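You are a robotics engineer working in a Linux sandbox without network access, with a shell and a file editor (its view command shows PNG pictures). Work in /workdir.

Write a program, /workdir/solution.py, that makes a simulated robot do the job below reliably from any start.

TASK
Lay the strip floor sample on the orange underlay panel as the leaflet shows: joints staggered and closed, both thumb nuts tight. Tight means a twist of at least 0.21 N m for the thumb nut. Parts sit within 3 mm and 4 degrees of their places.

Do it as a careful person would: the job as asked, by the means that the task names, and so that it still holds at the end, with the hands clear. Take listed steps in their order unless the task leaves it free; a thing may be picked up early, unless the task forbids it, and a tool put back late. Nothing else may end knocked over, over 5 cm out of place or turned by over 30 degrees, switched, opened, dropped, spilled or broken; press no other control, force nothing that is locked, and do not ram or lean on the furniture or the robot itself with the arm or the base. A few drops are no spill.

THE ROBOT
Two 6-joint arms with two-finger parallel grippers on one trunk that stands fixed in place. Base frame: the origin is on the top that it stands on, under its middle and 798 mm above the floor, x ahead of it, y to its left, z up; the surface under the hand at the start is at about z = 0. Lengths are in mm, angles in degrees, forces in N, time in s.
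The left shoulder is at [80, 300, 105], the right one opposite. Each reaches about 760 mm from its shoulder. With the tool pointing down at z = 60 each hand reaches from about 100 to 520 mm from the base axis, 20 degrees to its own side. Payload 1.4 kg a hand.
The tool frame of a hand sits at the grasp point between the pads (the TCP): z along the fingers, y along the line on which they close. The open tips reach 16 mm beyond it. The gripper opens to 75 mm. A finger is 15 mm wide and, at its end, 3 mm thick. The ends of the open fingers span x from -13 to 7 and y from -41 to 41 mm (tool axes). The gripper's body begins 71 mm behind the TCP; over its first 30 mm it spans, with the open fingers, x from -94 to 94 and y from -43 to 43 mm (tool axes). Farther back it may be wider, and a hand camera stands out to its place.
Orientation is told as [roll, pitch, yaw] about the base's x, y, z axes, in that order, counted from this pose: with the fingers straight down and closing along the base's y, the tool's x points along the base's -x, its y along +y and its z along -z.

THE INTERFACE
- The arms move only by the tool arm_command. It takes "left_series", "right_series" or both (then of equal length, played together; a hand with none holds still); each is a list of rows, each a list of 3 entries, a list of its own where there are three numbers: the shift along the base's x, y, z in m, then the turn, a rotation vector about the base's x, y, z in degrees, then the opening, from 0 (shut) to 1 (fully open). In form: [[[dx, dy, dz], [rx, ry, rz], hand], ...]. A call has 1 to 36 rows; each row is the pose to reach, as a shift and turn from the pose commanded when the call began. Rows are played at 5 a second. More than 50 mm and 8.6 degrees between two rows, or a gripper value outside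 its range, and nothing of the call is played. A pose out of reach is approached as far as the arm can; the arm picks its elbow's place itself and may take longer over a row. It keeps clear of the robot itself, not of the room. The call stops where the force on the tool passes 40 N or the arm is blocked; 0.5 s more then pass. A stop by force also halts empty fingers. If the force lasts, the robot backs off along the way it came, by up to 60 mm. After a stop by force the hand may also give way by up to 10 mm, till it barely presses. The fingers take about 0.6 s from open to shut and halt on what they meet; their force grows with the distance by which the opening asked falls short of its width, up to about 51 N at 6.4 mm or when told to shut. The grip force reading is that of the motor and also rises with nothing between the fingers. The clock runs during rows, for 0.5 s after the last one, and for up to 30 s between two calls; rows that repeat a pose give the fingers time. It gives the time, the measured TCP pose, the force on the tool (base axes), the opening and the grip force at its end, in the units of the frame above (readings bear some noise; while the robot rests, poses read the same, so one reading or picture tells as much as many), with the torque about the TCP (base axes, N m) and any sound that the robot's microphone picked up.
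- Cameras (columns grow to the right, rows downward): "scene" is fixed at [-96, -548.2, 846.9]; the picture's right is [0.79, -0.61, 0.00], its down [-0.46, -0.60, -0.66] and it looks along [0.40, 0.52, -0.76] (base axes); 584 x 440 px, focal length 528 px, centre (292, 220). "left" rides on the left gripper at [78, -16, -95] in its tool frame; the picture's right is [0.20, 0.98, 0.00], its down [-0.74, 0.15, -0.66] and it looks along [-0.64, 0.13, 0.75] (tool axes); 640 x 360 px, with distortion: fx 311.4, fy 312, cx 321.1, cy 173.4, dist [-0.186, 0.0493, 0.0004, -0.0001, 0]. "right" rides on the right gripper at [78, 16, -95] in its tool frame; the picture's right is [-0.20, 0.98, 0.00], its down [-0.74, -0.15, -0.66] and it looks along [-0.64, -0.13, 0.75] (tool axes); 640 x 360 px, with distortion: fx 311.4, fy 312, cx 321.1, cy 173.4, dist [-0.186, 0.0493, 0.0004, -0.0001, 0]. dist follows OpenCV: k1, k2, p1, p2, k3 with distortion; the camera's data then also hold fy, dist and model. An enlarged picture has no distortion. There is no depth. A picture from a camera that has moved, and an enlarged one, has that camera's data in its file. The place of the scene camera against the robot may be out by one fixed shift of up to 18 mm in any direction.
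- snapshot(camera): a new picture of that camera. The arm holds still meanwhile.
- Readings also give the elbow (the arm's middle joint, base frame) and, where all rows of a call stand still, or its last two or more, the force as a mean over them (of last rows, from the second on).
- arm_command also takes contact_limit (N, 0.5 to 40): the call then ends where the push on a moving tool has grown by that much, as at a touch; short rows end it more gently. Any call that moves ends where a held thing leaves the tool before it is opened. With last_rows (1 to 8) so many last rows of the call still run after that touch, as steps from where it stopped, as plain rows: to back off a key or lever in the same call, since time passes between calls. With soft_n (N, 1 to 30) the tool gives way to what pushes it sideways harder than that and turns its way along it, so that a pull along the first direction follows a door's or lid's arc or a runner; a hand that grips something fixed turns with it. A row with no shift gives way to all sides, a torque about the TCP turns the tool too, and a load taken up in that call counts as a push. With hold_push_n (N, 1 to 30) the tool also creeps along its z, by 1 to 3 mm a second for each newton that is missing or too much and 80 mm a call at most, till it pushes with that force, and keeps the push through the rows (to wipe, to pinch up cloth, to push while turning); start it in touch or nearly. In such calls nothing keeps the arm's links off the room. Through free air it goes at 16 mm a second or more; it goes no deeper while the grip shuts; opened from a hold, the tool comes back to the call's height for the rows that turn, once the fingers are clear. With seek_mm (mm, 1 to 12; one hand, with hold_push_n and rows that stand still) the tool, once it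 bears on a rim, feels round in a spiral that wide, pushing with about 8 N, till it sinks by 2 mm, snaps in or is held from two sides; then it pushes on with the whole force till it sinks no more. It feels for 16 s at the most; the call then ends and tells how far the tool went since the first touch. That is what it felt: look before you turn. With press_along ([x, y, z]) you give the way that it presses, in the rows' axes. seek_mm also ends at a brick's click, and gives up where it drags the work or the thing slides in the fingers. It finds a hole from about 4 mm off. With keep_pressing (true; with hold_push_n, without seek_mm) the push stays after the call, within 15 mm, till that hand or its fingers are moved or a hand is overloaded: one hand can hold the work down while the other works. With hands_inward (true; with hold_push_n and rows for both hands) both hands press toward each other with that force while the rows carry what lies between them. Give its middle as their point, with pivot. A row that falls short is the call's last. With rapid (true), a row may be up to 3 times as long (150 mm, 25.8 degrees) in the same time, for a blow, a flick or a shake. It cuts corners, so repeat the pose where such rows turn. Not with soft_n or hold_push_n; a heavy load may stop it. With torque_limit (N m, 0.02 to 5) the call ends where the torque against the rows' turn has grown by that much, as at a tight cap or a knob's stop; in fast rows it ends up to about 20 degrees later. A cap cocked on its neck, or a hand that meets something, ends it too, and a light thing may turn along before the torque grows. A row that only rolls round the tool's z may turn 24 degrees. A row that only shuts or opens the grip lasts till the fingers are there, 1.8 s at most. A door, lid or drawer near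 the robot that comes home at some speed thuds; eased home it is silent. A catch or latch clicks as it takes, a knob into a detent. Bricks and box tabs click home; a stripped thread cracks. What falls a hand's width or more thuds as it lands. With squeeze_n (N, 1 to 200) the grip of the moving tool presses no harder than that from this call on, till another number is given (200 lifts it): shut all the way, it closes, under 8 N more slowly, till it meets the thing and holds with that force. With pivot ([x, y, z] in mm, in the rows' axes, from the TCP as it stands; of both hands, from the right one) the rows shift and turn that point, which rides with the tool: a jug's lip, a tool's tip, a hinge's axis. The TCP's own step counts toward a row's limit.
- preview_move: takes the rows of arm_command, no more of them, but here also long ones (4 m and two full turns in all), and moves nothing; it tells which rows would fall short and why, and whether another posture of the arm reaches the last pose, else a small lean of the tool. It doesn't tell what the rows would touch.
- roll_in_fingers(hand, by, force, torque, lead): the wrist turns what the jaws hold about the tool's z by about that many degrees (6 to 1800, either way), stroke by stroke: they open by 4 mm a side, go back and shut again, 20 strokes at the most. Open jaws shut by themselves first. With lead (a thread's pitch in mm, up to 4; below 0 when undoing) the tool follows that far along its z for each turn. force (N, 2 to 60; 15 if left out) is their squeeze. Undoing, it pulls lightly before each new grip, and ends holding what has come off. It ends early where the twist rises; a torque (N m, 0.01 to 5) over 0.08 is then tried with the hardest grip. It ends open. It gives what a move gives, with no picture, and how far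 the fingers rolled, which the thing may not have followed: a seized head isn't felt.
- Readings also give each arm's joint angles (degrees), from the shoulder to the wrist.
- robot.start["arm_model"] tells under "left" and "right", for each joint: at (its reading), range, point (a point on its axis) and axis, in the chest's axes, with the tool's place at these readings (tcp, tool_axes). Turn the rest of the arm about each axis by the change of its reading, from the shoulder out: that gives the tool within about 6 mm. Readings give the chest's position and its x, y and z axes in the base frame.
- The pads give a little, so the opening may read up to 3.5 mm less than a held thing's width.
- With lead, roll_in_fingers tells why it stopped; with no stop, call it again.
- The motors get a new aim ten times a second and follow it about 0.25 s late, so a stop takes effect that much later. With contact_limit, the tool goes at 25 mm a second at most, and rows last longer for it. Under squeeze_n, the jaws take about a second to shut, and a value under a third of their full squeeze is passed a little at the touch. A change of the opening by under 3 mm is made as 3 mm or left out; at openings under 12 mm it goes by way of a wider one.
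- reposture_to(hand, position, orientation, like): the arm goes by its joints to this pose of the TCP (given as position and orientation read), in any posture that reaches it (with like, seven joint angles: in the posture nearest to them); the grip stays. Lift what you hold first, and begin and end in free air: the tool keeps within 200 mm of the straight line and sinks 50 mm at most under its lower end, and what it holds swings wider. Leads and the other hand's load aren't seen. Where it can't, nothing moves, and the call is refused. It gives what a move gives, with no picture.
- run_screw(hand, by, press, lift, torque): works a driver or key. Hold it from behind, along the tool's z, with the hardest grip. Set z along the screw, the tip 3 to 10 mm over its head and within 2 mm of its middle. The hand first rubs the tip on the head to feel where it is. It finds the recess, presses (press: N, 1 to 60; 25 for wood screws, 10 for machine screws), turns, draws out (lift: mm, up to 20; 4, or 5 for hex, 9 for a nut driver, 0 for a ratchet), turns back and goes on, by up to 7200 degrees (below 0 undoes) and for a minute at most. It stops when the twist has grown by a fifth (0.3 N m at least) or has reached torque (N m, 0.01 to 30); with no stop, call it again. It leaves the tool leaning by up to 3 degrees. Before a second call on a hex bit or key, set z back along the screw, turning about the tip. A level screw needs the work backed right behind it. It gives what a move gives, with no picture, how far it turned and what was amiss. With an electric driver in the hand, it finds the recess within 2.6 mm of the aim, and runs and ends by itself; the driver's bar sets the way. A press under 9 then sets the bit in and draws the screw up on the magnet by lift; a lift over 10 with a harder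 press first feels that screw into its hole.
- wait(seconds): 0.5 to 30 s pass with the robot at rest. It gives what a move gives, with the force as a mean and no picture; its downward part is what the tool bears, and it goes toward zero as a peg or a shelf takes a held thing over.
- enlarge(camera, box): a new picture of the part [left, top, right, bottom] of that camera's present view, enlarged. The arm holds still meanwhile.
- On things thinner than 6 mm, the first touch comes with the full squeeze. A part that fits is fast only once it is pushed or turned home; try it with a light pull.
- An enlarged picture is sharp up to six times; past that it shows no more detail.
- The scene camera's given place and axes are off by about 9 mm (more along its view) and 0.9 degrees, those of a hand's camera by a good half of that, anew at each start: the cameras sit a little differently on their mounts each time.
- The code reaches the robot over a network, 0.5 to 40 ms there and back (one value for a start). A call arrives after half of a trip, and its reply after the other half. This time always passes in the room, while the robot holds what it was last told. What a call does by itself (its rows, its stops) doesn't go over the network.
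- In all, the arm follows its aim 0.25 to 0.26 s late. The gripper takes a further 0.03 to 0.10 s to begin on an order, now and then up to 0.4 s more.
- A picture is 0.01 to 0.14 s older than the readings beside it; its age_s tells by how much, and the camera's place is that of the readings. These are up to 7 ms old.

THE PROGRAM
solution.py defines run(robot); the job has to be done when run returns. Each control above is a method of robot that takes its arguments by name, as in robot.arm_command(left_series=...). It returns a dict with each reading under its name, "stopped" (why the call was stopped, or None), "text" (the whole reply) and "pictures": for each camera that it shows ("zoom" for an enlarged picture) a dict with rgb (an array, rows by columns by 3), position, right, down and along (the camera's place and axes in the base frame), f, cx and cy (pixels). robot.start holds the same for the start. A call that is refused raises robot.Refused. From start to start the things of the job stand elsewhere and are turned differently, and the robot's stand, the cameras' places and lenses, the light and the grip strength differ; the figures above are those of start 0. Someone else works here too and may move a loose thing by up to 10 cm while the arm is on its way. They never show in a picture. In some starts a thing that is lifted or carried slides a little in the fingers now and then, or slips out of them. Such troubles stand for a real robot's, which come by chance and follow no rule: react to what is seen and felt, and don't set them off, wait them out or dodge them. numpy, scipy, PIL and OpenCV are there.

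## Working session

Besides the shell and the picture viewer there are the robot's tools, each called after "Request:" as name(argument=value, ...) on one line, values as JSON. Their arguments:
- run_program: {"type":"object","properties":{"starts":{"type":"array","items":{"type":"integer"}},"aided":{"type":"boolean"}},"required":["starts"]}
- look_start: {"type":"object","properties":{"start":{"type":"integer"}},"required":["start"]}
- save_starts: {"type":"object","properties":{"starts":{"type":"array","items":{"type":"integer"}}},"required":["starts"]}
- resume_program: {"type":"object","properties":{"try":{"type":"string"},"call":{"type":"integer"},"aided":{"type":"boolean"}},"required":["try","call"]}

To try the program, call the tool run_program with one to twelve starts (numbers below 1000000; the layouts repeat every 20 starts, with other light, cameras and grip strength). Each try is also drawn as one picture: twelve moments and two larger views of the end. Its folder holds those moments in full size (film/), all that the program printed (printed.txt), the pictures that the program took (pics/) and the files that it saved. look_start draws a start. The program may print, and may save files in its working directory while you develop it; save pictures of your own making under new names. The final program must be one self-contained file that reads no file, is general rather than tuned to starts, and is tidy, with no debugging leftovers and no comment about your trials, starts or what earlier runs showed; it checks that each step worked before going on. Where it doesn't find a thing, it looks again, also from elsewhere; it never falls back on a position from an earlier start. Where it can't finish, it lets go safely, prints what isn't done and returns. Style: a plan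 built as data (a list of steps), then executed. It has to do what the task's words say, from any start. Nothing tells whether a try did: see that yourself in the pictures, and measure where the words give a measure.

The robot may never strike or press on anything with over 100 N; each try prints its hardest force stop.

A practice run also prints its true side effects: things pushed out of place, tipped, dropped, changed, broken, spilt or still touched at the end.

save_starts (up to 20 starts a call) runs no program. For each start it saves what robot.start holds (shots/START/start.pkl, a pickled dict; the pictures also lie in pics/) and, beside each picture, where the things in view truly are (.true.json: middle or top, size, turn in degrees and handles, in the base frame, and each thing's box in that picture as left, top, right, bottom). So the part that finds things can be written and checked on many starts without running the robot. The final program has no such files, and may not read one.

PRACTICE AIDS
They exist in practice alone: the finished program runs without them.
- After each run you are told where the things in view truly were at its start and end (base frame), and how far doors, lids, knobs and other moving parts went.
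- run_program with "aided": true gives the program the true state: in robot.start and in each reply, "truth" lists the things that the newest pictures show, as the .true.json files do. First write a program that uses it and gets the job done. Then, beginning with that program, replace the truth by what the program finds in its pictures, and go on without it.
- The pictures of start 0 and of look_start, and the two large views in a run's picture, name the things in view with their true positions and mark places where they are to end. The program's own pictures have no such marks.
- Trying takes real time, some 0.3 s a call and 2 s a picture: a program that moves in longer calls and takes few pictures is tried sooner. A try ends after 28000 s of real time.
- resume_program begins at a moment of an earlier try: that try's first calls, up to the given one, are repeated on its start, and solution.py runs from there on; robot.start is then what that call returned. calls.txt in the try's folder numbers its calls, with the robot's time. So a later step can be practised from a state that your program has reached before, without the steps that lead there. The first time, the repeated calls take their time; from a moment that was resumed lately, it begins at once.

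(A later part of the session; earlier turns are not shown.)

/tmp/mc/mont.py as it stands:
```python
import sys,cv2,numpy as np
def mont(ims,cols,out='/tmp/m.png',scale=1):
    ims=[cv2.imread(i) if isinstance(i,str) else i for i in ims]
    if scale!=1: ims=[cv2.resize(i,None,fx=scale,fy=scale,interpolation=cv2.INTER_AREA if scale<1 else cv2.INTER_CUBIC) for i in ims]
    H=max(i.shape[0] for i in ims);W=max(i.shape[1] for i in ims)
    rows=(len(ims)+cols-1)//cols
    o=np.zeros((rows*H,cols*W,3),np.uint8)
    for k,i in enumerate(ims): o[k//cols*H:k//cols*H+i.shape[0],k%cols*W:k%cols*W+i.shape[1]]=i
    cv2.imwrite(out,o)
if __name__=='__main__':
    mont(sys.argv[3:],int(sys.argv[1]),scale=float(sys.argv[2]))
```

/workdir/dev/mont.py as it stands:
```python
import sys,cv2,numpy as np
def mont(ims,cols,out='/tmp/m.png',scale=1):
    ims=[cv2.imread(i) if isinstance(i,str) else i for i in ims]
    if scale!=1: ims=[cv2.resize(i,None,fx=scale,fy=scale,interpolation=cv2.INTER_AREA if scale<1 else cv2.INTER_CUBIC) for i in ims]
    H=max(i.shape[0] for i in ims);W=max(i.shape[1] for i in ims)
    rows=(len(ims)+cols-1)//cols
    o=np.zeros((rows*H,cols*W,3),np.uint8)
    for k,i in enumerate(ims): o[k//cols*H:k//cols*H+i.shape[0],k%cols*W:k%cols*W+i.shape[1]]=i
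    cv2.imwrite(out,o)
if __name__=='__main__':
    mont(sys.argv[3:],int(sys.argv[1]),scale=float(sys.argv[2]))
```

Request:
run_program(starts=[515,514,516,517,518,519,500,512,501,503,506,510])

```text
start 515: the program ran to its end; ended at 1727 s after 892 calls; force stops 0; side effects: none; picture: runs/027_start515/film.png
truly, at the start (base frame, mm): underlay panel middle [391.0, 0.0, 36.0], turned -90.0 degrees; long floor strip middle [299.0, 285.0, 18.0], turned -173.0 degrees; short floor strip middle [255.0, -219.0, 18.0], turned -119.0 degrees; short floor strip middle [357.0, -211.0, 18.0], turned -89.0 degrees; long floor strip middle [195.0, 69.0, 17.0], turned -75.0 degrees; long floor strip middle [438.0, 236.0, 18.0], turned -90.0 degrees; short floor strip middle [494.0, -196.0, 18.0], turned 36.0 degrees; short floor strip middle [593.0, -312.0, 16.0], turned -83.0 degrees; long floor strip middle [562.0, 274.0, 18.0], turned -160.0 degrees; skirting board middle [377.0, 349.0, 34.0], turned 0.0 degrees; threshold bar middle [283.0, -339.0, 18.0], turned 4.0 degrees; thumb nut middle [379.0, 163.0, 16.0], turned -159.0 degrees; thumb nut middle [481.0, -387.0, 12.0], turned -82.0 degrees; blue work board middle [392.0, 0.0, 5.0], turned -90.0 degrees; spirit level middle [680.0, -565.0, 26.0], turned 0.0 degrees; strip floor leaflet middle [732.0, -21.0, 133.0], turned -88.0 degrees
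truly, at the end (base frame, mm): underlay panel middle [391.0, 1.0, 36.0], turned -90.0 degrees; long floor strip middle [336.0, -46.0, 41.0], turned -90.0 degrees; short floor strip middle [426.0, 74.0, 41.0], turned -90.0 degrees; short floor strip middle [471.0, -71.0, 41.0], turned -90.0 degrees; long floor strip middle [426.0, -46.0, 41.0], turned -90.0 degrees; long floor strip middle [471.0, 49.0, 41.0], turned -90.0 degrees; short floor strip middle [381.0, -70.0, 41.0], turned -90.0 degrees; short floor strip middle [336.0, 75.0, 41.0], turned -90.0 degrees; long floor strip middle [381.0, 50.0, 41.0], turned -90.0 degrees; skirting board middle [501.0, 1.0, 75.0], turned -90.0 degrees; threshold bar middle [291.0, 1.0, 41.0], turned -90.0 degrees; thumb nut middle [291.0, 92.0, 57.0], turned 142.0 degrees; thumb nut middle [290.0, -88.0, 57.0], turned 68.0 degrees
row 4, left strip: the short strip had to be pushed within reach
The floor sample is laid, and both thumb nuts are tight.
cpu 85.0

start 514: the program ran to its end; ended at 1601 s after 794 calls; force stops 0; side effects: none; picture: runs/027_start514/film.png
truly, at the start (base frame, mm): underlay panel middle [391.0, -50.0, 36.0], turned -90.0 degrees; long floor strip middle [274.0, 186.0, 18.0], turned -91.0 degrees; short floor strip middle [196.0, -199.0, 17.0], turned 132.0 degrees; short floor strip middle [357.0, -261.0, 18.0], turned -89.0 degrees; long floor strip middle [357.0, 186.0, 18.0], turned -91.0 degrees; long floor strip middle [438.0, 186.0, 18.0], turned -90.0 degrees; short floor strip middle [439.0, -261.0, 18.0], turned -89.0 degrees; short floor strip middle [520.0, -261.0, 18.0], turned -90.0 degrees; long floor strip middle [521.0, 186.0, 18.0], turned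 -89.0 degrees; skirting board middle [329.0, 376.0, 11.0], turned -6.0 degrees; threshold bar middle [377.0, -366.0, 18.0], turned 0.0 degrees; thumb nut middle [591.0, 193.0, 9.0], turned -13.0 degrees; thumb nut middle [532.0, -441.0, 9.0], turned 129.0 degrees; blue work board middle [392.0, -50.0, 5.0], turned -90.0 degrees; strip floor leaflet middle [732.0, -77.0, 133.0], turned -93.0 degrees; spirit level middle [680.0, -615.0, 26.0], turned 0.0 degrees
truly, at the end (base frame, mm): underlay panel middle [390.0, -51.0, 36.0], turned -90.0 degrees; long floor strip middle [426.0, -98.0, 41.0], turned -90.0 degrees; short floor strip middle [335.0, 21.0, 41.0], turned -90.0 degrees; short floor strip middle [472.0, -122.0, 41.0], turned -90.0 degrees; long floor strip middle [471.0, -2.0, 41.0], turned -90.0 degrees; long floor strip middle [381.0, -3.0, 41.0], turned -90.0 degrees; short floor strip middle [425.0, 22.0, 41.0], turned -90.0 degrees; short floor strip middle [381.0, -123.0, 41.0], turned -90.0 degrees; long floor strip middle [336.0, -99.0, 41.0], turned -89.0 degrees; skirting board middle [501.0, -50.0, 75.0], turned -89.0 degrees; threshold bar middle [291.0, -52.0, 41.0], turned -90.0 degrees; thumb nut middle [291.0, -142.0, 57.0], turned -50.0 degrees; thumb nut middle [289.0, 38.0, 57.0], turned -95.0 degrees
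The floor sample is laid, and both thumb nuts are tight.
cpu 73.9

start 516: the program ran to its end; ended at 1449 s after 732 calls; force stops 0; side effects: none; picture: runs/027_start516/film.png
truly, at the start (base frame, mm): underlay panel middle [391.0, 0.0, 36.0], turned -90.0 degrees; long floor strip middle [227.0, 205.0, 18.0], turned -150.0 degrees; short floor strip middle [188.0, -128.0, 16.0], turned -166.0 degrees; short floor strip middle [357.0, -211.0, 18.0], turned -89.0 degrees; long floor strip middle [357.0, 236.0, 18.0], turned -91.0 degrees; long floor strip middle [438.0, 236.0, 18.0], turned -90.0 degrees; short floor strip middle [439.0, -211.0, 18.0], turned -89.0 degrees; short floor strip middle [563.0, -280.0, 18.0], turned 163.0 degrees; long floor strip middle [521.0, 236.0, 18.0], turned -89.0 degrees; skirting board middle [377.0, 349.0, 34.0], turned 0.0 degrees; threshold bar middle [389.0, -395.0, 17.0], turned -107.0 degrees; thumb nut middle [281.0, 301.0, 16.0], turned 102.0 degrees; thumb nut middle [279.0, -334.0, 16.0], turned 90.0 degrees; blue work board middle [392.0, 0.0, 5.0], turned -90.0 degrees; spirit level middle [680.0, -565.0, 26.0], turned 0.0 degrees; strip floor leaflet middle [730.0, 11.0, 133.0], turned -84.0 degrees
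truly, at the end (base frame, mm): underlay panel middle [390.0, 0.0, 36.0], turned -90.0 degrees; long floor strip middle [380.0, 48.0, 41.0], turned -90.0 degrees; short floor strip middle [425.0, 73.0, 41.0], turned -90.0 degrees; short floor strip middle [471.0, -72.0, 41.0], turned -90.0 degrees; long floor strip middle [471.0, 48.0, 41.0], turned -90.0 degrees; long floor strip middle [426.0, -46.0, 41.0], turned -90.0 degrees; short floor strip middle [381.0, -72.0, 41.0], turned -90.0 degrees; short floor strip middle [335.0, 73.0, 41.0], turned -90.0 degrees; long floor strip middle [336.0, -47.0, 41.0], turned -90.0 degrees; skirting board middle [501.0, 0.0, 75.0], turned -90.0 degrees; threshold bar middle [290.0, -1.0, 41.0], turned -90.0 degrees; thumb nut middle [290.0, 90.0, 57.0], turned 115.0 degrees; thumb nut middle [290.0, -90.0, 57.0], turned -125.0 degrees
The floor sample is laid, and both thumb nuts are tight.
cpu 68.7

start 517: the program ran to its end; ended at 1749 s after 845 calls; force stops 0; side effects: none; picture: runs/027_start517/film.png
truly, at the start (base frame, mm): underlay panel middle [391.0, -100.0, 36.0], turned -90.0 degrees; long floor strip middle [216.0, 160.0, 18.0], turned 58.0 degrees; short floor strip middle [223.0, -311.0, 18.0], turned -70.0 degrees; short floor strip middle [192.0, -158.0, 17.0], turned -145.0 degrees; long floor strip middle [357.0, 136.0, 18.0], turned -91.0 degrees; long floor strip middle [438.0, 136.0, 18.0], turned -90.0 degrees; short floor strip middle [507.0, -301.0, 18.0], turned 130.0 degrees; short floor strip middle [446.0, -481.0, 18.0], turned -3.0 degrees; long floor strip middle [521.0, 136.0, 18.0], turned -89.0 degrees; skirting board middle [412.0, 295.0, 25.0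], turned -1.0 degrees; threshold bar middle [377.0, -416.0, 18.0], turned 0.0 degrees; thumb nut middle [573.0, -388.0, 16.0], turned 136.0 degrees; blue work board middle [392.0, -100.0, 5.0], turned -90.0 degrees; strip floor leaflet middle [725.0, -139.0, 133.0], turned -95.0 degrees
truly, at the end (base frame, mm): underlay panel middle [391.0, -100.0, 36.0], turned -90.0 degrees; long floor strip middle [427.0, -147.0, 41.0], turned -90.0 degrees; short floor strip middle [382.0, -172.0, 41.0], turned -90.0 degrees; short floor strip middle [427.0, -27.0, 41.0], turned -90.0 degrees; long floor strip middle [472.0, -51.0, 41.0], turned -90.0 degrees; long floor strip middle [382.0, -52.0, 41.0], turned -90.0 degrees; short floor strip middle [472.0, -172.0, 41.0], turned -90.0 degrees; short floor strip middle [336.0, -27.0, 41.0], turned -90.0 degrees; long floor strip middle [337.0, -147.0, 41.0], turned -90.0 degrees; skirting board middle [502.0, -100.0, 75.0], turned -90.0 degrees; threshold bar middle [291.0, -101.0, 41.0], turned -90.0 degrees; thumb nut middle [291.0, -190.0, 57.0], turned 161.0 degrees; thumb nut middle [291.0, -10.0, 57.0], turned -97.0 degrees
The floor sample is laid, and both thumb nuts are tight.
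cpu 77.7

start 518: the program ran to its end; ended at 1904 s after 980 calls; force stops 0; side effects: none; picture: runs/027_start518/film.png
truly, at the start (base frame, mm): underlay panel middle [428.0, 13.0, 36.0], turned 3.0 degrees; long floor strip middle [196.0, 167.0, 16.0], turned -91.0 degrees; short floor strip middle [203.0, -231.0, 18.0], turned -3.0 degrees; short floor strip middle [314.0, -165.0, 18.0], turned -172.0 degrees; long floor strip middle [357.0, 236.0, 18.0], turned -91.0 degrees; long floor strip middle [438.0, 236.0, 18.0], turned -90.0 degrees; short floor strip middle [189.0, -21.0, 16.0], turned 109.0 degrees; short floor strip middle [515.0, -228.0, 18.0], turned 150.0 degrees; long floor strip middle [521.0, 236.0, 18.0], turned -89.0 degrees; skirting board middle [342.0, 367.0, 34.0], turned -16.0 degrees; threshold bar middle [370.0, -370.0, 18.0], turned -28.0 degrees; thumb nut middle [547.0, 352.0, 16.0], turned -90.0 degrees; thumb nut middle [540.0, -347.0, 16.0], turned 3.0 degrees; blue work board middle [392.0, 0.0, 5.0], turned -90.0 degrees; spirit level middle [680.0, -565.0, 26.0], turned 0.0 degrees; strip floor leaflet middle [725.0, -38.0, 133.0], turned -98.0 degrees
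truly, at the end (base frame, mm): underlay panel middle [426.0, 13.0, 36.0], turned 2.0 degrees; long floor strip middle [475.0, -41.0, 41.0], turned 2.0 degrees; short floor strip middle [352.0, 45.0, 41.0], turned 2.0 degrees; short floor strip middle [355.0, -45.0, 41.0], turned 2.0 degrees; long floor strip middle [375.0, 91.0, 41.0], turned 2.0 degrees; long floor strip middle [472.0, 50.0, 41.0], turned 2.0 degrees; short floor strip middle [496.0, 96.0, 41.0], turned 2.0 degrees; short floor strip middle [498.0, 6.0, 41.0], turned 2.0 degrees; long floor strip middle [378.0, 1.0, 41.0], turned 2.0 degrees; skirting board middle [423.0, 123.0, 75.0], turned 2.0 degrees; threshold bar middle [429.0, -87.0, 41.0], turned 2.0 degrees; thumb nut middle [519.0, -85.0, 57.0], turned -109.0 degrees; thumb nut middle [340.0, -91.0, 57.0], turned -138.0 degrees
row 3, right strip: the short strip isn't where it was
The floor sample is laid, and both thumb nuts are tight.
cpu 89.2

start 519: the program ran to its end; ended at 2429 s after 1327 calls; force stops 0; side effects: none; picture: runs/027_start519/film.png
truly, at the start (base frame, mm): underlay panel middle [448.0, -167.0, 36.0], turned 89.0 degrees; long floor strip middle [185.0, 95.0, 16.0], turned -16.0 degrees; short floor strip middle [222.0, -365.0, 18.0], turned 172.0 degrees; short floor strip middle [357.0, -361.0, 18.0], turned -89.0 degrees; long floor strip middle [357.0, 86.0, 18.0], turned -91.0 degrees; long floor strip middle [438.0, 86.0, 18.0], turned -90.0 degrees; short floor strip middle [457.0, -370.0, 18.0], turned 150.0 degrees; short floor strip middle [588.0, -403.0, 17.0], turned -171.0 degrees; long floor strip middle [521.0, 86.0, 18.0], turned -89.0 degrees; skirting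 board middle [377.0, 199.0, 34.0], turned 0.0 degrees; threshold bar middle [337.0, -548.0, 17.0], turned 43.0 degrees; thumb nut middle [552.0, 237.0, 12.0], turned 179.0 degrees; thumb nut middle [554.0, -518.0, 16.0], turned -120.0 degrees; blue work board middle [392.0, -150.0, 5.0], turned -90.0 degrees; strip floor leaflet middle [719.0, -78.0, 133.0], turned -88.0 degrees
truly, at the end (base frame, mm): underlay panel middle [448.0, -168.0, 36.0], turned 88.0 degrees; long floor strip middle [367.0, -213.0, 41.0], turned 88.0 degrees; short floor strip middle [411.0, -240.0, 41.0], turned 88.0 degrees; short floor strip middle [371.0, -92.0, 41.0], turned 88.0 degrees; long floor strip middle [457.0, -217.0, 41.0], turned 88.0 degrees; long floor strip middle [505.0, -122.0, 41.0], turned 88.0 degrees; short floor strip middle [461.0, -95.0, 41.0], turned 88.0 degrees; short floor strip middle [501.0, -242.0, 41.0], turned 88.0 degrees; long floor strip middle [415.0, -119.0, 41.0], turned 88.0 degrees; skirting board middle [338.0, -164.0, 75.0], turned 88.0 degrees; threshold bar middle [549.0, -171.0, 41.0], turned 88.0 degrees; thumb nut middle [551.0, -82.0, 57.0], turned 141.0 degrees; thumb nut middle [545.0, -262.0, 57.0], turned -102.0 degrees
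The floor sample is laid, and both thumb nuts are tight.
cpu 88.1

start 500: the program ran to its end; ended at 1688 s after 869 calls; force stops 0; side effects: none; picture: runs/027_start500/film.png
truly, at the start (base frame, mm): underlay panel middle [327.0, 56.0, 36.0], turned -89.0 degrees; long floor strip middle [186.0, 276.0, 18.0], turned -70.0 degrees; short floor strip middle [143.0, -49.0, 18.0], turned -64.0 degrees; short floor strip middle [293.0, -339.0, 16.0], turned -92.0 degrees; long floor strip middle [288.0, 291.0, 18.0], turned -90.0 degrees; long floor strip middle [370.0, 293.0, 18.0], turned -89.0 degrees; short floor strip middle [208.0, -180.0, 18.0], turned -100.0 degrees; short floor strip middle [408.0, -213.0, 18.0], turned -151.0 degrees; long floor strip middle [480.0, 312.0, 18.0], turned 0.0 degrees; skirting board middle [306.0, 404.0, 34.0], turned 1.0 degrees; threshold bar middle [494.0, -332.0, 15.0], turned 178.0 degrees; thumb nut middle [518.0, 395.0, 12.0], turned -25.0 degrees; thumb nut middle [517.0, -205.0, 16.0], turned -82.0 degrees; blue work board middle [328.0, 56.0, 5.0], turned -89.0 degrees; strip floor leaflet middle [676.0, 124.0, 133.0], turned -87.0 degrees; spirit level middle [630.0, -515.0, 26.0], turned 0.0 degrees
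truly, at the end (base frame, mm): underlay panel middle [327.0, 57.0, 36.0], turned -89.0 degrees; long floor strip middle [273.0, 9.0, 41.0], turned -89.0 degrees; short floor strip middle [319.0, -15.0, 41.0], turned -89.0 degrees; long floor strip middle [317.0, 105.0, 41.0], turned -89.0 degrees; long floor strip middle [363.0, 11.0, 41.0], turned -89.0 degrees; short floor strip middle [362.0, 131.0, 41.0], turned -89.0 degrees; short floor strip middle [409.0, -14.0, 41.0], turned -89.0 degrees; long floor strip middle [407.0, 106.0, 41.0], turned -89.0 degrees; skirting board middle [438.0, 58.0, 75.0], turned -89.0 degrees; threshold bar middle [228.0, 55.0, 41.0], turned -89.0 degrees; thumb nut middle [228.0, -35.0, 57.0], turned 56.0 degrees; spirit level middle [630.0, -515.0, 26.0], turned 0.0 degrees
row 1, left strip: the long strip doesn't go down between its neighbours
right thumb nut: the thumb nut isn't where it was
The floor sample is laid, and both thumb nuts are tight.
cpu 73.2

start 512: the program ran to its end; ended at 2286 s after 1340 calls; force stops 0; side effects: none; picture: runs/027_start512/film.png
truly, at the start (base frame, mm): underlay panel middle [454.0, 5.0, 36.0], turned 89.0 degrees; long floor strip middle [189.0, 247.0, 15.0], turned -92.0 degrees; short floor strip middle [204.0, -189.0, 18.0], turned -23.0 degrees; short floor strip middle [212.0, 83.0, 18.0], turned 130.0 degrees; long floor strip middle [305.0, 247.0, 18.0], turned -121.0 degrees; long floor strip middle [437.0, 239.0, 18.0], turned -91.0 degrees; short floor strip middle [433.0, -208.0, 18.0], turned -89.0 degrees; short floor strip middle [515.0, -209.0, 18.0], turned -91.0 degrees; long floor strip middle [519.0, 238.0, 18.0], turned -89.0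 degrees; skirting board middle [377.0, 353.0, 34.0], turned 0.0 degrees; threshold bar middle [319.0, -337.0, 18.0], turned 100.0 degrees; thumb nut middle [547.0, 354.0, 16.0], turned -90.0 degrees; thumb nut middle [533.0, -384.0, 12.0], turned 57.0 degrees; blue work board middle [389.0, 3.0, 5.0], turned -90.0 degrees; strip floor leaflet middle [715.0, 47.0, 133.0], turned -91.0 degrees; spirit level middle [680.0, -565.0, 26.0], turned 0.0 degrees
truly, at the end (base frame, mm): underlay panel middle [450.0, 4.0, 36.0], turned 87.0 degrees; long floor strip middle [457.0, -44.0, 41.0], turned 87.0 degrees; short floor strip middle [464.0, 76.0, 41.0], turned 87.0 degrees; short floor strip middle [373.0, 80.0, 41.0], turned 87.0 degrees; long floor strip middle [367.0, -40.0, 41.0], turned 87.0 degrees; long floor strip middle [417.0, 53.0, 41.0], turned 87.0 degrees; short floor strip middle [411.0, -66.0, 41.0], turned 87.0 degrees; short floor strip middle [501.0, -72.0, 41.0], turned 87.0 degrees; long floor strip middle [507.0, 48.0, 41.0], turned 87.0 degrees; skirting board middle [340.0, 10.0, 75.0], turned 87.0 degrees; threshold bar middle [550.0, -1.0, 41.0], turned 87.0 degrees; thumb nut middle [547.0, 354.0, 16.0], turned -90.0 degrees; thumb nut middle [545.0, -91.0, 57.0], turned 161.0 degrees
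left thumb nut: the thumb nut is tight, but not down on the bar
left thumb nut: the thumb nut is tight, but not down on the bar
left thumb nut: the thumb nut is tight, but not down on the bar
left thumb nut: the fingers slipped off the thumb nut
left thumb nut: the thumb nut is tight, but not down on the bar
left thumb nut: the thumb nut is tight, but not down on the bar
left thumb nut: the thumb nut is tight, but not down on the bar
left thumb nut: the thumb nut is tight, but not down on the bar
Stopped: too many setbacks. Not done: left thumb nut; right thumb nut.
cpu 91.4

start 501: the program ran to its end; ended at 1980 s after 1043 calls; force stops 0; side effects: none; picture: runs/027_start501/film.png
truly, at the start (base frame, mm): underlay panel middle [341.0, -100.0, 36.0], turned -90.0 degrees; long floor strip middle [265.0, 141.0, 18.0], turned -114.0 degrees; short floor strip middle [185.0, -324.0, 18.0], turned 37.0 degrees; short floor strip middle [412.0, -490.0, 16.0], turned -178.0 degrees; long floor strip middle [142.0, 116.0, 16.0], turned -96.0 degrees; long floor strip middle [388.0, 136.0, 18.0], turned -90.0 degrees; short floor strip middle [232.0, -443.0, 18.0], turned 61.0 degrees; short floor strip middle [536.0, -388.0, 17.0], turned 142.0 degrees; long floor strip middle [471.0, 136.0, 18.0], turned -89.0 degrees; skirting board middle [327.0, 249.0, 34.0], turned 0.0 degrees; threshold bar middle [315.0, -493.0, 17.0], turned 91.0 degrees; thumb nut middle [545.0, 211.0, 8.0], turned 148.0 degrees; thumb nut middle [383.0, -431.0, 16.0], turned -172.0 degrees; blue work board middle [342.0, -100.0, 5.0], turned -90.0 degrees; strip floor leaflet middle [682.0, -105.0, 133.0], turned -88.0 degrees; spirit level middle [630.0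, -665.0, 26.0], turned 0.0 degrees
truly, at the end (base frame, mm): underlay panel middle [340.0, -101.0, 36.0], turned -90.0 degrees; long floor strip middle [421.0, -52.0, 41.0], turned -90.0 degrees; short floor strip middle [286.0, -28.0, 41.0], turned -90.0 degrees; short floor strip middle [376.0, -27.0, 41.0], turned -90.0 degrees; long floor strip middle [286.0, -148.0, 41.0], turned -90.0 degrees; long floor strip middle [376.0, -147.0, 41.0], turned -90.0 degrees; short floor strip middle [421.0, -172.0, 41.0], turned -90.0 degrees; short floor strip middle [331.0, -173.0, 41.0], turned -90.0 degrees; long floor strip middle [331.0, -52.0, 41.0], turned -90.0 degrees; skirting board middle [451.0, -100.0, 75.0], turned -90.0 degrees; threshold bar middle [241.0, -100.0, 41.0], turned -90.0 degrees; thumb nut middle [241.0, -191.0, 57.0], turned 97.0 degrees; thumb nut middle [240.0, -11.0, 57.0], turned -24.0 degrees; spirit level middle [630.0, -665.0, 26.0], turned 0.0 degrees
row 1, left strip: the long strip isn't where it was
threshold bar: the panel isn't where it was
The floor sample is laid, and both thumb nuts are tight.
cpu 80.9

start 503: the program ran to its end; ended at 1529 s after 769 calls; force stops 0; side effects: none; picture: runs/027_start503/film.png
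truly, at the start (base frame, mm): underlay panel middle [302.0, 16.0, 36.0], turned 79.0 degrees; long floor strip middle [203.0, 269.0, 18.0], turned 6.0 degrees; short floor strip middle [296.0, -377.0, 16.0], turned 4.0 degrees; short floor strip middle [214.0, -192.0, 18.0], turned 105.0 degrees; long floor strip middle [345.0, 247.0, 18.0], turned -97.0 degrees; long floor strip middle [426.0, 239.0, 18.0], turned -96.0 degrees; short floor strip middle [383.0, -206.0, 18.0], turned -94.0 degrees; short floor strip middle [465.0, -214.0, 18.0], turned -96.0 degrees; long floor strip middle [508.0, 231.0, 18.0], turned -94.0 degrees; skirting board middle [376.0, 358.0, 34.0], turned -6.0 degrees; threshold bar middle [312.0, -304.0, 18.0], turned -6.0 degrees; thumb nut middle [561.0, 368.0, 16.0], turned -68.0 degrees; thumb nut middle [425.0, -387.0, 12.0], turned -141.0 degrees; blue work board middle [357.0, 9.0, 5.0], turned -96.0 degrees; spirit level middle [680.0, -565.0, 26.0], turned 0.0 degrees; strip floor leaflet middle [725.0, -33.0, 133.0], turned -90.0 degrees
truly, at the end (base frame, mm): underlay panel middle [304.0, 16.0, 36.0], turned 79.0 degrees; long floor strip middle [367.0, 51.0, 41.0], turned 79.0 degrees; short floor strip middle [239.0, 103.0, 41.0], turned 79.0 degrees; short floor strip middle [327.0, 84.0, 41.0], turned 79.0 degrees; long floor strip middle [215.0, -15.0, 41.0], turned 79.0 degrees; long floor strip middle [278.0, 69.0, 41.0], turned 79.0 degrees; short floor strip middle [255.0, -49.0, 41.0], turned 79.0 degrees; long floor strip middle [304.0, -33.0, 41.0], turned 79.0 degrees; skirting board middle [195.0, 38.0, 75.0], turned 79.0 degrees; threshold bar middle [402.0, -3.0, 41.0], turned 79.0 degrees; thumb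 nut middle [420.0, 85.0, 57.0], turned -60.0 degrees
The floor sample is laid, and both thumb nuts are tight.
cpu 69.1

start 506: the program ran to its end; ended at 2241 s after 1041 calls; force stops 0; side effects: none; picture: runs/027_start506/film.png
truly, at the start (base frame, mm): underlay panel middle [392.0, -102.0, 36.0], turned -90.0 degrees; long floor strip middle [213.0, 147.0, 18.0], turned -86.0 degrees; short floor strip middle [228.0, -322.0, 18.0], turned -125.0 degrees; short floor strip middle [406.0, -313.0, 18.0], turned 140.0 degrees; long floor strip middle [356.0, 134.0, 18.0], turned -91.0 degrees; long floor strip middle [438.0, 134.0, 18.0], turned -90.0 degrees; short floor strip middle [196.0, -170.0, 17.0], turned 155.0 degrees; short floor strip middle [451.0, -489.0, 16.0], turned -5.0 degrees; long floor strip middle [530.0, 156.0, 18.0], turned 95.0 degrees; skirting board middle [316.0, 300.0, 31.0], turned 19.0 degrees; threshold bar middle [379.0, -418.0, 18.0], turned 0.0 degrees; thumb nut middle [568.0, 278.0, 16.0], turned -107.0 degrees; blue work board middle [392.0, -102.0, 5.0], turned -90.0 degrees; strip floor leaflet middle [742.0, -132.0, 133.0], turned -87.0 degrees
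truly, at the end (base frame, mm): underlay panel middle [392.0, -102.0, 36.0], turned -90.0 degrees; long floor strip middle [472.0, -53.0, 41.0], turned -90.0 degrees; short floor strip middle [427.0, -28.0, 41.0], turned -90.0 degrees; short floor strip middle [473.0, -173.0, 41.0], turned -90.0 degrees; long floor strip middle [428.0, -148.0, 41.0], turned -90.0 degrees; long floor strip middle [382.0, -54.0, 41.0], turned -90.0 degrees; short floor strip middle [383.0, -174.0, 41.0], turned -90.0 degrees; short floor strip middle [337.0, -29.0, 41.0], turned -90.0 degrees; long floor strip middle [338.0, -149.0, 41.0], turned -90.0 degrees; skirting board middle [319.0, 114.0, 34.0], turned -140.0 degrees; threshold bar middle [379.0, -418.0, 18.0], turned 0.0 degrees; thumb nut middle [568.0, 278.0, 16.0], turned -107.0 degrees; thumb nut middle [572.0, -426.0, 16.0], turned 50.0 degrees
skirting: the skirting isn't where it was
skirting: no skirting is to be found
skirting: no skirting is to be found
skirting: no skirting is to be found
skirting: no skirting is to be found
skirting: no grip reaches the skirting
skirting: no skirting is to be found
skirting: no skirting is to be found
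Stopped: too many setbacks. Not done: skirting; threshold bar; left thumb nut; right thumb nut.
cpu 506.9

start 510: the program ran to its end; ended at 1570 s after 789 calls; force stops 0; side effects: none; picture: runs/027_start510/film.png
truly, at the start (base frame, mm): underlay panel middle [358.0, 15.0, 36.0], turned -90.0 degrees; long floor strip middle [204.0, 253.0, 18.0], turned 83.0 degrees; short floor strip middle [206.0, -180.0, 18.0], turned 45.0 degrees; short floor strip middle [322.0, -196.0, 18.0], turned -89.0 degrees; long floor strip middle [324.0, 251.0, 18.0], turned -91.0 degrees; long floor strip middle [406.0, 251.0, 18.0], turned -90.0 degrees; short floor strip middle [404.0, -196.0, 18.0], turned -89.0 degrees; short floor strip middle [510.0, -287.0, 18.0], turned -96.0 degrees; long floor strip middle [488.0, 250.0, 18.0], turned -89.0 degrees; skirting board middle [458.0, 383.0, 34.0], turned -8.0 degrees; threshold bar middle [342.0, -301.0, 18.0], turned 0.0 degrees; thumb nut middle [674.0, 279.0, 7.0], turned -105.0 degrees; thumb nut middle [397.0, -393.0, 7.0], turned 88.0 degrees; blue work board middle [358.0, 15.0, 5.0], turned -90.0 degrees; spirit level middle [680.0, -565.0, 26.0], turned 0.0 degrees; strip floor leaflet middle [687.0, 2.0, 133.0], turned -88.0 degrees
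truly, at the end (base frame, mm): underlay panel middle [357.0, 15.0, 36.0], turned -91.0 degrees; long floor strip middle [302.0, -32.0, 41.0], turned -90.0 degrees; short floor strip middle [303.0, 89.0, 41.0], turned -91.0 degrees; short floor strip middle [437.0, -57.0, 41.0], turned -90.0 degrees; long floor strip middle [438.0, 63.0, 41.0], turned -90.0 degrees; long floor strip middle [392.0, -32.0, 41.0], turned -90.0 degrees; short floor strip middle [347.0, -56.0, 41.0], turned -90.0 degrees; long floor strip middle [348.0, 64.0, 41.0], turned -91.0 degrees; skirting board middle [468.0, 15.0, 75.0], turned -90.0 degrees; threshold bar middle [258.0, 17.0, 41.0], turned -91.0 degrees; thumb nut middle [256.0, -74.0, 57.0], turned 99.0 degrees
The floor sample is laid, and both thumb nuts are tight.
cpu 70.0
```

```bash
cd /workdir; dev/lg 512 '   (glide|settle)|TRUE|tighten' | awk '/STEP left thumb/{f=1} f' | grep -v -E "^stroke " | head -75
```

```text
STEP left thumb nut
move thumb nut right 12.6 False [5.86 3.38 21.91 -61.72 -16.54 -138.63]
[101] inspect thumb nut s0.72 e[0.33 0.33] n110 [0.36 0.55 0.98 -0.63 3.1 -9.19] [0.82 0.83 0.46 0.48 0.46] t 1172.8
move thumb nut right 12.3 False [5.15 2.97 20.07 -54.23 -14.53 -141.29]
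[102] last thumb nut s0.87 e[0.33 0.33] n58 [0.94 -1.02 -0.13 -0.35 -0.3 -0.13] 0.87 t 1176.4
width 28.8 53.6
sighting 1.17 [-25. 50. 25.] [16. 41. 65. 44. 28. -28.]
[103] stud stud s0.60 e[0.33 0.36] n31 [-0.36 -1.55 -0.16 -0. 0. -0. ] t 1191.9
[104] stud stud s0.58 e[0.33 0.34] n31 [-0.11 0.46 -0.06 0. 0. -0. ] t 1195.0
[105] held thumb nut s0.97 e[0.33 0.33] n37 [0.93 -0.57 1.37 0.21 -0.85 -0. ] t 1195.0
first turn 90.0 [28. 42. 64. 45. -29. 42.] [-3.8, -2.6, 0.5] [-0.17 -0.62 0.49 0.2 -0.19 -90.1 ]
strokes right 45 [-4.39 2.53 22.06 -9.42 -35.16 -29. ]
[106] nut thumb nut s0.93 e[0.33 0.33] n57 [-1.87 1.87 2.82 -0.2 -0.07 0. ] 50.8 t 1241.4
[107] nut thumb nut s0.96 e[0.33 0.33] n53 [-0.31 0.26 0.38 -0.14 0.01 0. ] 50.9 t 1264.4
 sway right [0.69 -1.43 -0.39] [17. 46. 54. 55. 23. -29.]
[108] nut thumb nut s0.95 e[0.33 0.33] n57 [0.43 0.26 -0.26 -0.1 -0.04 0. ] 50.3 t 1283.4
 sway right [0.78 -1.43 0.32] [17. 46. 54. 55. 23. -29.]
[109] nut thumb nut s0.95 e[0.33 0.33] n56 [-0.32 0.01 0.15 -0.09 0.01 0. ] 50.2 t 1302.0
[110] nut thumb nut s0.96 e[0.33 0.33] n57 [-0.08 0.04 0.11 -0.1 -0.02 0. ] 50.0 t 1319.8
[111] nut thumb nut s0.96 e[0.33 0.33] n57 [0.15 0.43 -0.11 -0.19 -0.04 0. ] 49.5 t 1337.9
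[112] nut thumb nut s0.94 e[0.33 0.33] n56 [-0.14 -0.38 -0.21 -0.16 -0.02 0. ] 49.0 t 1355.9
 sway right [0.9 -1.65 -1. ] [17. 46. 54. 55. 23. -29.]
[113] nut thumb nut s0.93 e[0.33 0.33] n56 [0.3 0.22 0.29 -0.15 0. 0. ] 49.0 t 1374.2
[114] nut thumb nut s0.94 e[0.33 0.33] n55 [-0.36 -0.12 -0.29 -0.16 -0. 0. ] 48.4 t 1392.2
[115] nut thumb nut s0.95 e[0.33 0.33] n57 [0.07 0.11 0.36 -0.18 -0.03 0. ] 48.5 t 1410.1
[116] nut thumb nut s0.95 e[0.33 0.33] n55 [0. -0.12 -0.25 -0.17 -0.03 0. ] 47.9 t 1428.1
[117] nut thumb nut s0.92 e[0.33 0.33] n57 [0.31 0.12 0. -0.21 -0.05 0. ] 47.6 t 1446.0
[118] nut thumb nut s0.94 e[0.33 0.33] n55 [-0.03 0.02 -0.05 -0.18 -0.05 0. ] 47.3 t 1464.2
[119] nut thumb nut s0.93 e[0.33 0.33] n54 [0.13 0.02 -0.12 -0.19 -0.06 -0. ] 46.8 t 1482.2
 sway right [0.35 -0.93 0.44] [17. 45. 55. 55. 23. -29.]
[120] nut thumb nut s0.96 e[0.33 0.33] n57 [0.13 0.57 0.21 -0.2 -0.03 0. ] 46.7 t 1501.2
 sway right [0.89 -0.17 0.65] [17. 45. 55. 55. 24. -29.]
[121] nut thumb nut s0.88 e[0.33 0.33] n57 [0.19 -0.06 -0.11 -0.21 -0.07 0. ] 46.3 t 1519.9
[122] nut thumb nut s0.91 e[0.33 0.33] n55 [-0.29 -0.02 -0.07 -0.15 -0.1 0. ] 45.9 t 1538.0
[123] nut thumb nut s0.91 e[0.33 0.33] n56 [-0.58 0.52 0.12 -0.11 -0.06 0. ] 45.7 t 1555.9
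[124] nut thumb nut s0.93 e[0.33 0.33] n55 [-0.35 -0.13 0.05 -0.13 -0.04 0. ] 45.5 t 1573.9
 sway right [0.45 0.63 0.91] [17. 45. 56. 54. 24. -29.]
[125] nut thumb nut s0.87 e[0.33 0.33] n57 [0.21 -0.1 0.19 -0.11 -0.04 0. ] 45.4 t 1592.8
[126] nut thumb nut s0.88 e[0.33 0.33] n57 [0.06 0.16 -0.23 -0.12 -0.06 0. ] 44.8 t 1611.0
 sway right [0.57 -1.33 0.65] [17. 45. 56. 54. 23. -29.]
[127] nut thumb nut s0.93 e[0.33 0.33] n57 [0.08 0.25 0.19 -0.11 -0.04 0. ] 44.7 t 1629.7
 sway right [0.48 -1.34 -0.38] [17. 45. 56. 54. 23. -29.]
[128] nut thumb nut s0.90 e[0.33 0.33] n57 [0.24 -0.05 -0.14 -0.14 -0.05 0. ] 44.3 t 1648.5
[129] nut thumb nut s0.91 e[0.33 0.33] n57 [-0.27 -0.32 -0.03 -0.16 -0.03 0. ] 43.9 t 1666.4
 STOP right 1672.1 stopped in row 6 (right hand): the torque grew by the amount asked; the commanded pose is now the measured one
 STOP right 1686.4 stopped in row 3 (right hand): the torque grew by the amount asked; the commanded pose is now the measured one
[130] nut thumb nut s0.92 e[0.33 0.33] n58 [1.45 1.17 0.04 -0.23 -0.05 -0. ] 43.9 t 1693.7
TROUBLE left thumb nut the thumb nut is tight, but not down on the bar
[131] refind panel s0.77 e[0.73 0.86] n905 [-0.04 2.38 -0.01 0.01 -0.02 -0.71] t 1751.2
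strokes right 45 [-4.39 2.53 22.06 -9.42 -35.16 -29. ]
[132] nut thumb nut s0.91 e[0.33 0.33] n56 [0.5 1.18 3.03 -0.19 -0.02 0. ] 43.9 t 1759.4
 STOP right 1766.9 stopped in row 3 (right hand): the torque grew by the amount asked; the commanded pose is now the measured one
[133] nut thumb nut s0.93 e[0.33 0.33] n56 [-0.48 -0.01 -0.18 -0.17 -0.1 -0. ] 43.7 t 1774.1
TROUBLE left thumb nut the thumb nut is tight, but not down on the bar
[134] refind panel s0.68 e[0.65 0.74] n877 [0.73 -1.2 0.04 -0.15 0. 0.01] t 1832.7
strokes right 45 [-4.39 2.53 22.06 -9.42 -35.16 -29. ]
[135] nut thumb nut s0.88 e[0.33 0.33] n56 [-0.19 2.14 2.61 -0.25 -0.07 -0. ] 43.7 t 1840.4
 STOP right 1847.8 stopped in row 4 (right hand): the torque grew by the amount asked; the commanded pose is now the measured one
[136] nut thumb nut s0.93 e[0.33 0.33] n55 [-0.42 0.14 -0.01 -0.13 -0.1 -0. ] 43.6 t 1854.0
TROUBLE left thumb nut the thumb nut is tight, but not down on the bar
[137] refind panel s0.73 e[0.74 0.78] n1041 [-0.71 1.45 -0.86 -0.07 -0.18 -0.1 ] t 1911.2
strokes right 90 [-5.75 1.54 24.07 -5.5 -41.76 -14.32]
[138] nut thumb nut s0.93 e[0.33 0.33] n57 [0.59 1.29 4.06 -0.1 -0.12 0. ] 43.8 t 1922.0
 STOP right 1934.6 stopped in row 3 (right hand): the torque grew by the amount asked; the commanded pose is now the measured one
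 STOP right 1946.7 stopped in row 3 (right hand): the held thing left the tool; the commanded pose is now the measured one
TROUBLE left thumb nut the fingers slipped off the thumb nut
[139] refind panel s0.79 e[0.75 0.86] n683 [-1.17 0.69 -0.17 0.03 0.24 -0.47] t 2002.7
strokes right 90 [-5.75 1.54 21.57 -5.5 -41.76 -14.32]
[140] nut thumb nut s0.95 e[0.33 0.33] n57 [0.46 1.35 2.82 -0.12 -0.12 0. ] 43.9 t 2010.5
 STOP right 2020.5 stopped in row 3 (right hand): the torque grew by the amount asked; the commanded pose is now the measured one
[141] nut thumb nut s0.94 e[0.33 0.33] n57 [-0.46 -0.4 -0.24 -0.15 -0.07 -0. ] 43.7 t 2033.4
TROUBLE left thumb nut the thumb nut is tight, but not down on the bar
[142] refind panel s0.75 e[0.74 0.78] n981 [0.14 0.05 0.23 -0.09 -0.05 -0.05] t 2095.4
strokes right 45 [-4.39 2.53 22.06 -9.42 -35.16 -29. ]
[143] nut thumb nut s0.91 e[0.33 0.33] n56 [0.55 1.32 3.05 -0.2 -0.03 0. ] 43.8 t 2102.8
```

```bash
cd /workdir; dev/lg 506 '   (glide|settle)|TRUE|tighten' | awk '/STEP skirting/{f=1} f' | head -40; grep stock runs/027_start506/log.txt | sed 's/np.float64//g' | tail -n +2 | cut -c1-260 | awk 'NR%3==1'; cat /tmp/r4_0.txt /tmp/r4_1.txt | cut -c1-170
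```

```text
STEP skirting
move skirting left 14.2 True [48.9 0. 31.11 0. -12. 0. ]
[79] inspect skirting s0.77 e[0.23 0.68] n404 [-2.96 -0.36 5.97 -0.45 0.12 -0.42] [0.5 0.62 0.6 0.58 0.48] t 913.4
move skirting left 14.1 True [48.9 0. 31.11 0. -12. 0. ]
[80] last skirting s0.85 e[0.33 0.65] n95 [-1.81 -0.86 -1.2 0.09 0.62 0.2 ] 0.67 t 920.1
width 21.6 52.1
[81] held skirting s0.61 e[0.33 0.63] n65 [1.1 1. -3.32 0.48 -1.28 -0.52] t 933.9
move skirting right 3.9 False [29.13 -0. 31.36 46.59 -0. 173.87]
[82] inspect skirting s0.53 e[0.32 0.75] n376 [7.97 -1.1 -4.72 -0.75 -0.64 0.16] [0.47 0.46 0.41 0.38 0.31] t 959.8
TROUBLE skirting the skirting isn't where it was
[83] refind panel s0.81 e[0.76 0.8 ] n1326 [0.14 -0.06 -0.63 0.14 0. 0.01] t 1012.8
 sway right [-0.02 0.9 -0. ] [5. -12. 124. 56. -49. -108.]
[84] refind panel s0.81 e[0.72 0.85] n1487 [-0.4 -0.17 -0.13 0.05 0.14 -0.02] t 1056.3
[85] refind panel s0.79 e[0.74 0.8 ] n1630 [-0.02 0.1 -0.21 0.1 0.14 0.02] t 1100.2
[86] refind panel s0.79 e[0.78 0.77] n1535 [0.33 0.2 0.08 0.12 0.08 -0.08] t 1151.6
[87] refind panel s0.79 e[0.78 0.77] n1535 [0. 0. 0.08 0.12 0.08 -0. ] t 1151.6
TROUBLE skirting no skirting is to be found
[88] refind panel s0.80 e[0.75 0.85] n1305 [0.24 0.32 -0.51 0.22 -0. 0.01] t 1223.4
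 sway left [-0.01 -0.1 0.7 ] [-9. 12. 54. 80. -33. -98.]
[89] refind panel s0.76 e[0.78 0.78] n1391 [0.16 -0.27 -0.52 0.14 0.08 0.05] t 1266.3
[90] refind panel s0.76 e[0.78 0.73] n1385 [-0.18 0.16 -0.65 0.18 0.02 -0.04] t 1302.0
[91] refind panel s0.77 e[0.77 0.79] n1366 [0.12 0.08 -0.7 0.18 0.06 -0.01] t 1351.6
[92] refind panel s0.77 e[0.77 0.79] n1360 [-0.01 0. -0.71 0.18 0.05 0. ] t 1351.6
TROUBLE skirting no skirting is to be found
[93] refind panel s0.78 e[0.72 0.8 ] n1158 [0.06 -0.29 -0.2 0.14 -0.16 -0.02] t 1428.5
[94] refind panel s0.83 e[0.72 0.85] n1183 [-0.68 -0.3 0.3 0.12 -0.13 0.07] t 1461.2
[95] refind panel s0.82 e[0.78 0.85] n1328 [0.12 -0.03 0.07 0.11 -0.13 -0.03] t 1508.3
[96] refind panel s0.81 e[0.76 0.85] n1306 [0.03 -0.01 0.22 -0.04 -0.04 0.05] t 1551.4
[97] refind panel s0.81 e[0.76 0.85] n1307 [-0. 0. 0.22 -0.04 -0.04 -0. ] t 1551.4
TROUBLE skirting no skirting is to be found
[98] refind panel s0.77 e[0.76 0.77] n1234 [0.06 -0.15 0.32 0.08 0.21 0.06] t 1619.5
[99] refind panel s0.77 e[0.76 0.77] n1233 [0. 0. 0.32 0.08 0.21 -0. ] t 1657.1
[100] refind panel s0.79 e[0.75 0.8 ] n1292 [-0.04 -0.04 0.21 0.08 0.19 -0.05] t 1695.9
[101] refind panel s0.80 e[0.74 0.83] n1322 [-0.11 0.01 0.14 0.06 0.19 0. ] t 1738.9
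[102] refind panel s0.80 e[0.74 0.83] n1322 [-0. -0. 0.14 0.06 0.19 0. ] t 1738.9
TROUBLE skirting no skirting is to be found
 sway left [-0.41 -1.02 -0.12] [-11. 14. 47. 78. -20. -110.]
[103] refind panel s0.77 e[0.75 0.72] n1318 [0.49 0.86 -0.49 0.1 -0.29 -0.01] t 1813.1
move skirting None inf True None
[104] inspect skirting s0.83 e[0.2 0.45] n151 [0.11 -2.4 38.03 179.91 -0.49 0.04] [0.59 0.6 0.59 0.58 0.52] t 1831.9
stock [('thr', 378.0, -417.0, 17.0, 0, (0.82)), ('thu', 571.0, -425.0, 15.0, 180, (0.77)), ('thu', 567.0, 281.0, 13.0, -112, (0.66))]
stock [('thr', 378.0, -417.0, 17.0, 0, (0.84)), ('thu', 572.0, -426.0, 15.0, 180, (0.74)), ('thu', 565.0, 280.0, 17.0, 0, (0.66))]
stock [('thr', 377.0, -418.0, 18.0, 0, (0.88)), ('thu', 572.0, -426.0, 13.0, 179, (0.73)), ('thu', 568.0, 281.0, 11.0, 0, (0.68))]
stock [('thr', 377.0, -417.0, 17.0, 0, (0.84)), ('thu', 572.0, -426.0, 14.0, 178, (0.76)), ('thu', 571.0, 280.0, 10.0, -120, (0.65))]
stock [('thr', 378.0, -417.0, 17.0, 0, (0.8)), ('thu', 572.0, -425.0, 14.0, 178, (0.78)), ('thu', 567.0, 280.0, 15.0, -113, (0.68))]
stock [('thr', 378.0, -418.0, 16.0, 1, (0.81)), ('thu', 572.0, -425.0, 15.0, 178, (0.74)), ('thu', 569.0, 281.0, 10.0, 0, (0.65))]
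stock [('thr', 377.0, -417.0, 16.0, 0, (0.75)), ('thu', 572.0, -425.0, 15.0, 178, (0.66)), ('thu', 567.0, 280.0, 14.0, 0, (0.63))]
stock [('thr', 377.0, -418.0, 16.0, 0, (0.78)), ('thu', 571.0, -426.0, 16.0, 178, (0.69)), ('thu', 570.0, 281.0, 7.0, 0, (0.69))]
stock [('thr', 377.0, -418.0, 17.0, 0, (0.76)), ('thu', 572.0, -426.0, 15.0, 178, (0.73)), ('thu', 568.0, 281.0, 13.0, -1, (0.68))]
100 13s 24 ski 79 m146 | lon 78 77 75 74 (38) | thr 80 | sho 78 73 72 71 | thu 81 73 (39)
102 15s 27 ski 71 m152 | lon 77 77 72 71 | thr 73 | sho 83 81 79 73 | thu 78 67 (47)
104 15s 24 ski 78 m120 | lon 82 79 76 68 | thr 75 (47) | sho 78 76 72 71 | thu 78 65 (40)
106 14s 22 ski 74 m165 | lon 81 78 75 72 | thr 78 | sho 77 72 69 67 | thu 79 76 (47)
108 14s 22 ski 76 m192 | lon 80 79 79 74 | thr 76 (29) | sho 86 81 77 77 | thu 80 72 (50)
110 14s 26 ski 75 m107 | lon 84 75 74 73 | thr 88 | sho 84 80 80 78 | thu 87 81 (46)
112 16s 26 ski 70 m152 | lon 83 78 69 69 | thr 72 (46) | sho 74 73 73 72 | thu 75 64 (42)
114 15s 22 ski 80 m215 | lon 81 81 80 78 | thr 77 | sho 79 79 77 74 | thu 81 72 (46)
209 14s 20 ski 82 m210 | lon 80 80 79 75 | thr 89 | sho 82 77 75 70 | thu 80 75 (36)
216 20s 26 ski 72 m162 | lon 83 81 81 72 | thr 76 (30) | sho 79 76 74 66 | thu 81 70 (42)
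218 16s 21 ski 81 m111 | lon 88 83 83 78 | thr 78 (36) | sho 81 79 72 68 | thu 79 73 (47)
219 16s 22 ski 75 m114 | lon 84 82 79 74 | thr 75 | sho 80 79 76 73 | thu 79 77 (49)
301 13s 22 ski 77 m131 | lon 74 72 71 71 | thr 69 (49) | sho 82 78 74 73 | thu 77 70 (49)
303 15s 26 ski 61 m129 | lon 85 74 71 70 | thr 74 | sho 79 77 77 77 (38) | thu 70 68 (35)
305 17s 27 ski 79 m92 | lon 85 83 82 72 | thr 68 (36) | sho 78 77 75 72 | thu 74 71 (49)
307 15s 25 ski 73 m154 | lon 80 79 76 72 | thr 80 | sho 76 74 73 71 (26) | thu 68 67 (36)
310 14s 21 ski 73 m110 | lon 78 77 75 70 | thr 75 | sho 82 78 77 77 | thu 69 68
101 13s 21 ski 76 m181 | lon 76 73 72 70 | thr 72 (47) | sho 74 74 74 65 (39) | thu 84 80 (51)
103 14s 27 ski 68 m160 | lon 81 79 73 71 | thr 75 | sho 83 77 77 74 | thu 78 70 (39)
105 16s 25 ski 82 m132 | lon 87 85 84 73 | thr 78 (34) | sho 80 78 74 70 | thu 81 77 (47)
107 17s 27 ski 74 m139 | lon 86 80 78 78 | thr 76 (44) | sho 78 73 73 70 | thu 71 68 (38)
109 15s 24 ski 78 m196 | lon 85 85 83 72 | thr 85 (47) | sho 75 73 72 70 | thu 82 75 (38)
111 20s 27 ski 71 m133 | lon 77 74 72 71 (33) | thr 67 (37) | sho 75 72 71 68 | thu 74 65 (39)
113 15s 22 ski 61 m143 | lon 81 77 76 71 | thr 80 | sho 79 78 72 72 | thu 79 69 (42)
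115 28s 26 ski 75 m134 | lon 83 74 72 65 | thr 62 (43) | sho 82 73 72 70 | thu 80 70 (35)
214 49s 25 ski 76 m227 | lon 80 77 77 73 | thr 83 | sho 79 77 72 70 | thu 80 69 (41)
217 49s 24 ski 80 m138 | lon 83 83 77 71 | thr 76 | sho 75 73 73 69 | thu 75 74 (30)
219 26s 21 ski 72 m121 | lon 79 78 76 73 | thr 76 (36) | sho 80 77 75 74 | thu 81 78 (53)
300 16s 24 ski 70[999mm] m135 | lon 83 82 73 67 (42) | thr 72 | sho 77 76 72 72 | thu 76 71 (38)
302 15s 26 ski 69 m148 | lon 77 75 74 72 | thr 81 (26) | sho 82 81 76 69 | thu 74 67 (50)
304 16s 24 ski 77 m139 | lon 82 76 75 67 | thr 77 (48) | sho 76 76 76 74 | thu 79 69 (37)
306 16s 21 ski 78 m138 | lon 76 75 72 69 | thr 84 | sho 74 74 71 67 | thu 80 71 (38)
308 16s 26 ski 66 m183 | lon 81 80 76 76 (21) | thr 76 | sho 84 83 77 72 | thu 75 67 (49)
312 18s 25 ski 66 m152 | lon 82 74 72 69 | thr 70 | sho 79 76 71 69 | thu 75 65 (47)
```

```bash
cd /workdir; d=runs/027_start506; python3 dev/mont.py 2 0.7 $d/n079* $d/n080* $d/n081* $d/n082* $d/n083* $d/n104*; dev/lg 506 'zzz' | awk '/STEP skirting/{f=1} f' | head -30
```

```text
STEP skirting
move skirting left 14.2 True [48.9 0. 31.11 0. -12. 0. ]
[79] inspect skirting s0.77 e[0.23 0.68] n404 [-2.96 -0.36 5.97 -0.45 0.12 -0.42] [0.5 0.62 0.6 0.58 0.48] t 913.4
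move skirting left 14.1 True [48.9 0. 31.11 0. -12. 0. ]
[80] last skirting s0.85 e[0.33 0.65] n95 [-1.81 -0.86 -1.2 0.09 0.62 0.2 ] 0.67 t 920.1
 glide left [0.95 0.03 -0.96 0.13 0.12 -0.15] [-1.7, -0.2, -0.4]
 glide left [0.35 0.2 -0.75 0.03 0.08 -0.06] [-0.3, -1.3, 0.2]
width 21.6 52.1
 glide left [-0.38 -0.06 3.26 0.08 -0.32 -0.08] [0.1, 0.1, -1.0]
[81] held skirting s0.61 e[0.33 0.63] n65 [1.1 1. -3.32 0.48 -1.28 -0.52] t 933.9
 glide left [1.98 -0.9 2.49 -0.06 -0.72 0.01] [0.1, -0.3, -1.9]
 settle left [0.7 0.51 1.21 -0.11 -0.37 0.08]
 glide left [-0.58 0.66 -0.8 0.14 0.09 -0.01] [-0.6, -0.3, 0.0]
 glide left [-0.85 0.65 0.7 0.1 0.34 0.05] [0.3, -0.3, -0.3]
move skirting right 3.9 False [29.13 -0. 31.36 46.59 -0. 173.87]
[82] inspect skirting s0.53 e[0.32 0.75] n376 [7.97 -1.1 -4.72 -0.75 -0.64 0.16] [0.47 0.46 0.41 0.38 0.31] t 959.8
TROUBLE skirting the skirting isn't where it was
[83] refind panel s0.81 e[0.76 0.8 ] n1326 [0.14 -0.06 -0.63 0.14 0. 0.01] t 1012.8
 sway right [-0.02 0.9 -0. ] [5. -12. 124. 56. -49. -108.]
[84] refind panel s0.81 e[0.72 0.85] n1487 [-0.4 -0.17 -0.13 0.05 0.14 -0.02] t 1056.3
[85] refind panel s0.79 e[0.74 0.8 ] n1630 [-0.02 0.1 -0.21 0.1 0.14 0.02] t 1100.2
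[86] refind panel s0.79 e[0.78 0.77] n1535 [0.33 0.2 0.08 0.12 0.08 -0.08] t 1151.6
[87] refind panel s0.79 e[0.78 0.77] n1535 [0. 0. 0.08 0.12 0.08 -0. ] t 1151.6
TROUBLE skirting no skirting is to be found
[88] refind panel s0.80 e[0.75 0.85] n1305 [0.24 0.32 -0.51 0.22 -0. 0.01] t 1223.4
 sway left [-0.01 -0.1 0.7 ] [-9. 12. 54. 80. -33. -98.]
[89] refind panel s0.76 e[0.78 0.78] n1391 [0.16 -0.27 -0.52 0.14 0.08 0.05] t 1266.3
[90] refind panel s0.76 e[0.78 0.73] n1385 [-0.18 0.16 -0.65 0.18 0.02 -0.04] t 1302.0
[91] refind panel s0.77 e[0.77 0.79] n1366 [0.12 0.08 -0.7 0.18 0.06 -0.01] t 1351.6
[92] refind panel s0.77 e[0.77 0.79] n1360 [-0.01 0. -0.71 0.18 0.05 0. ] t 1351.6
```

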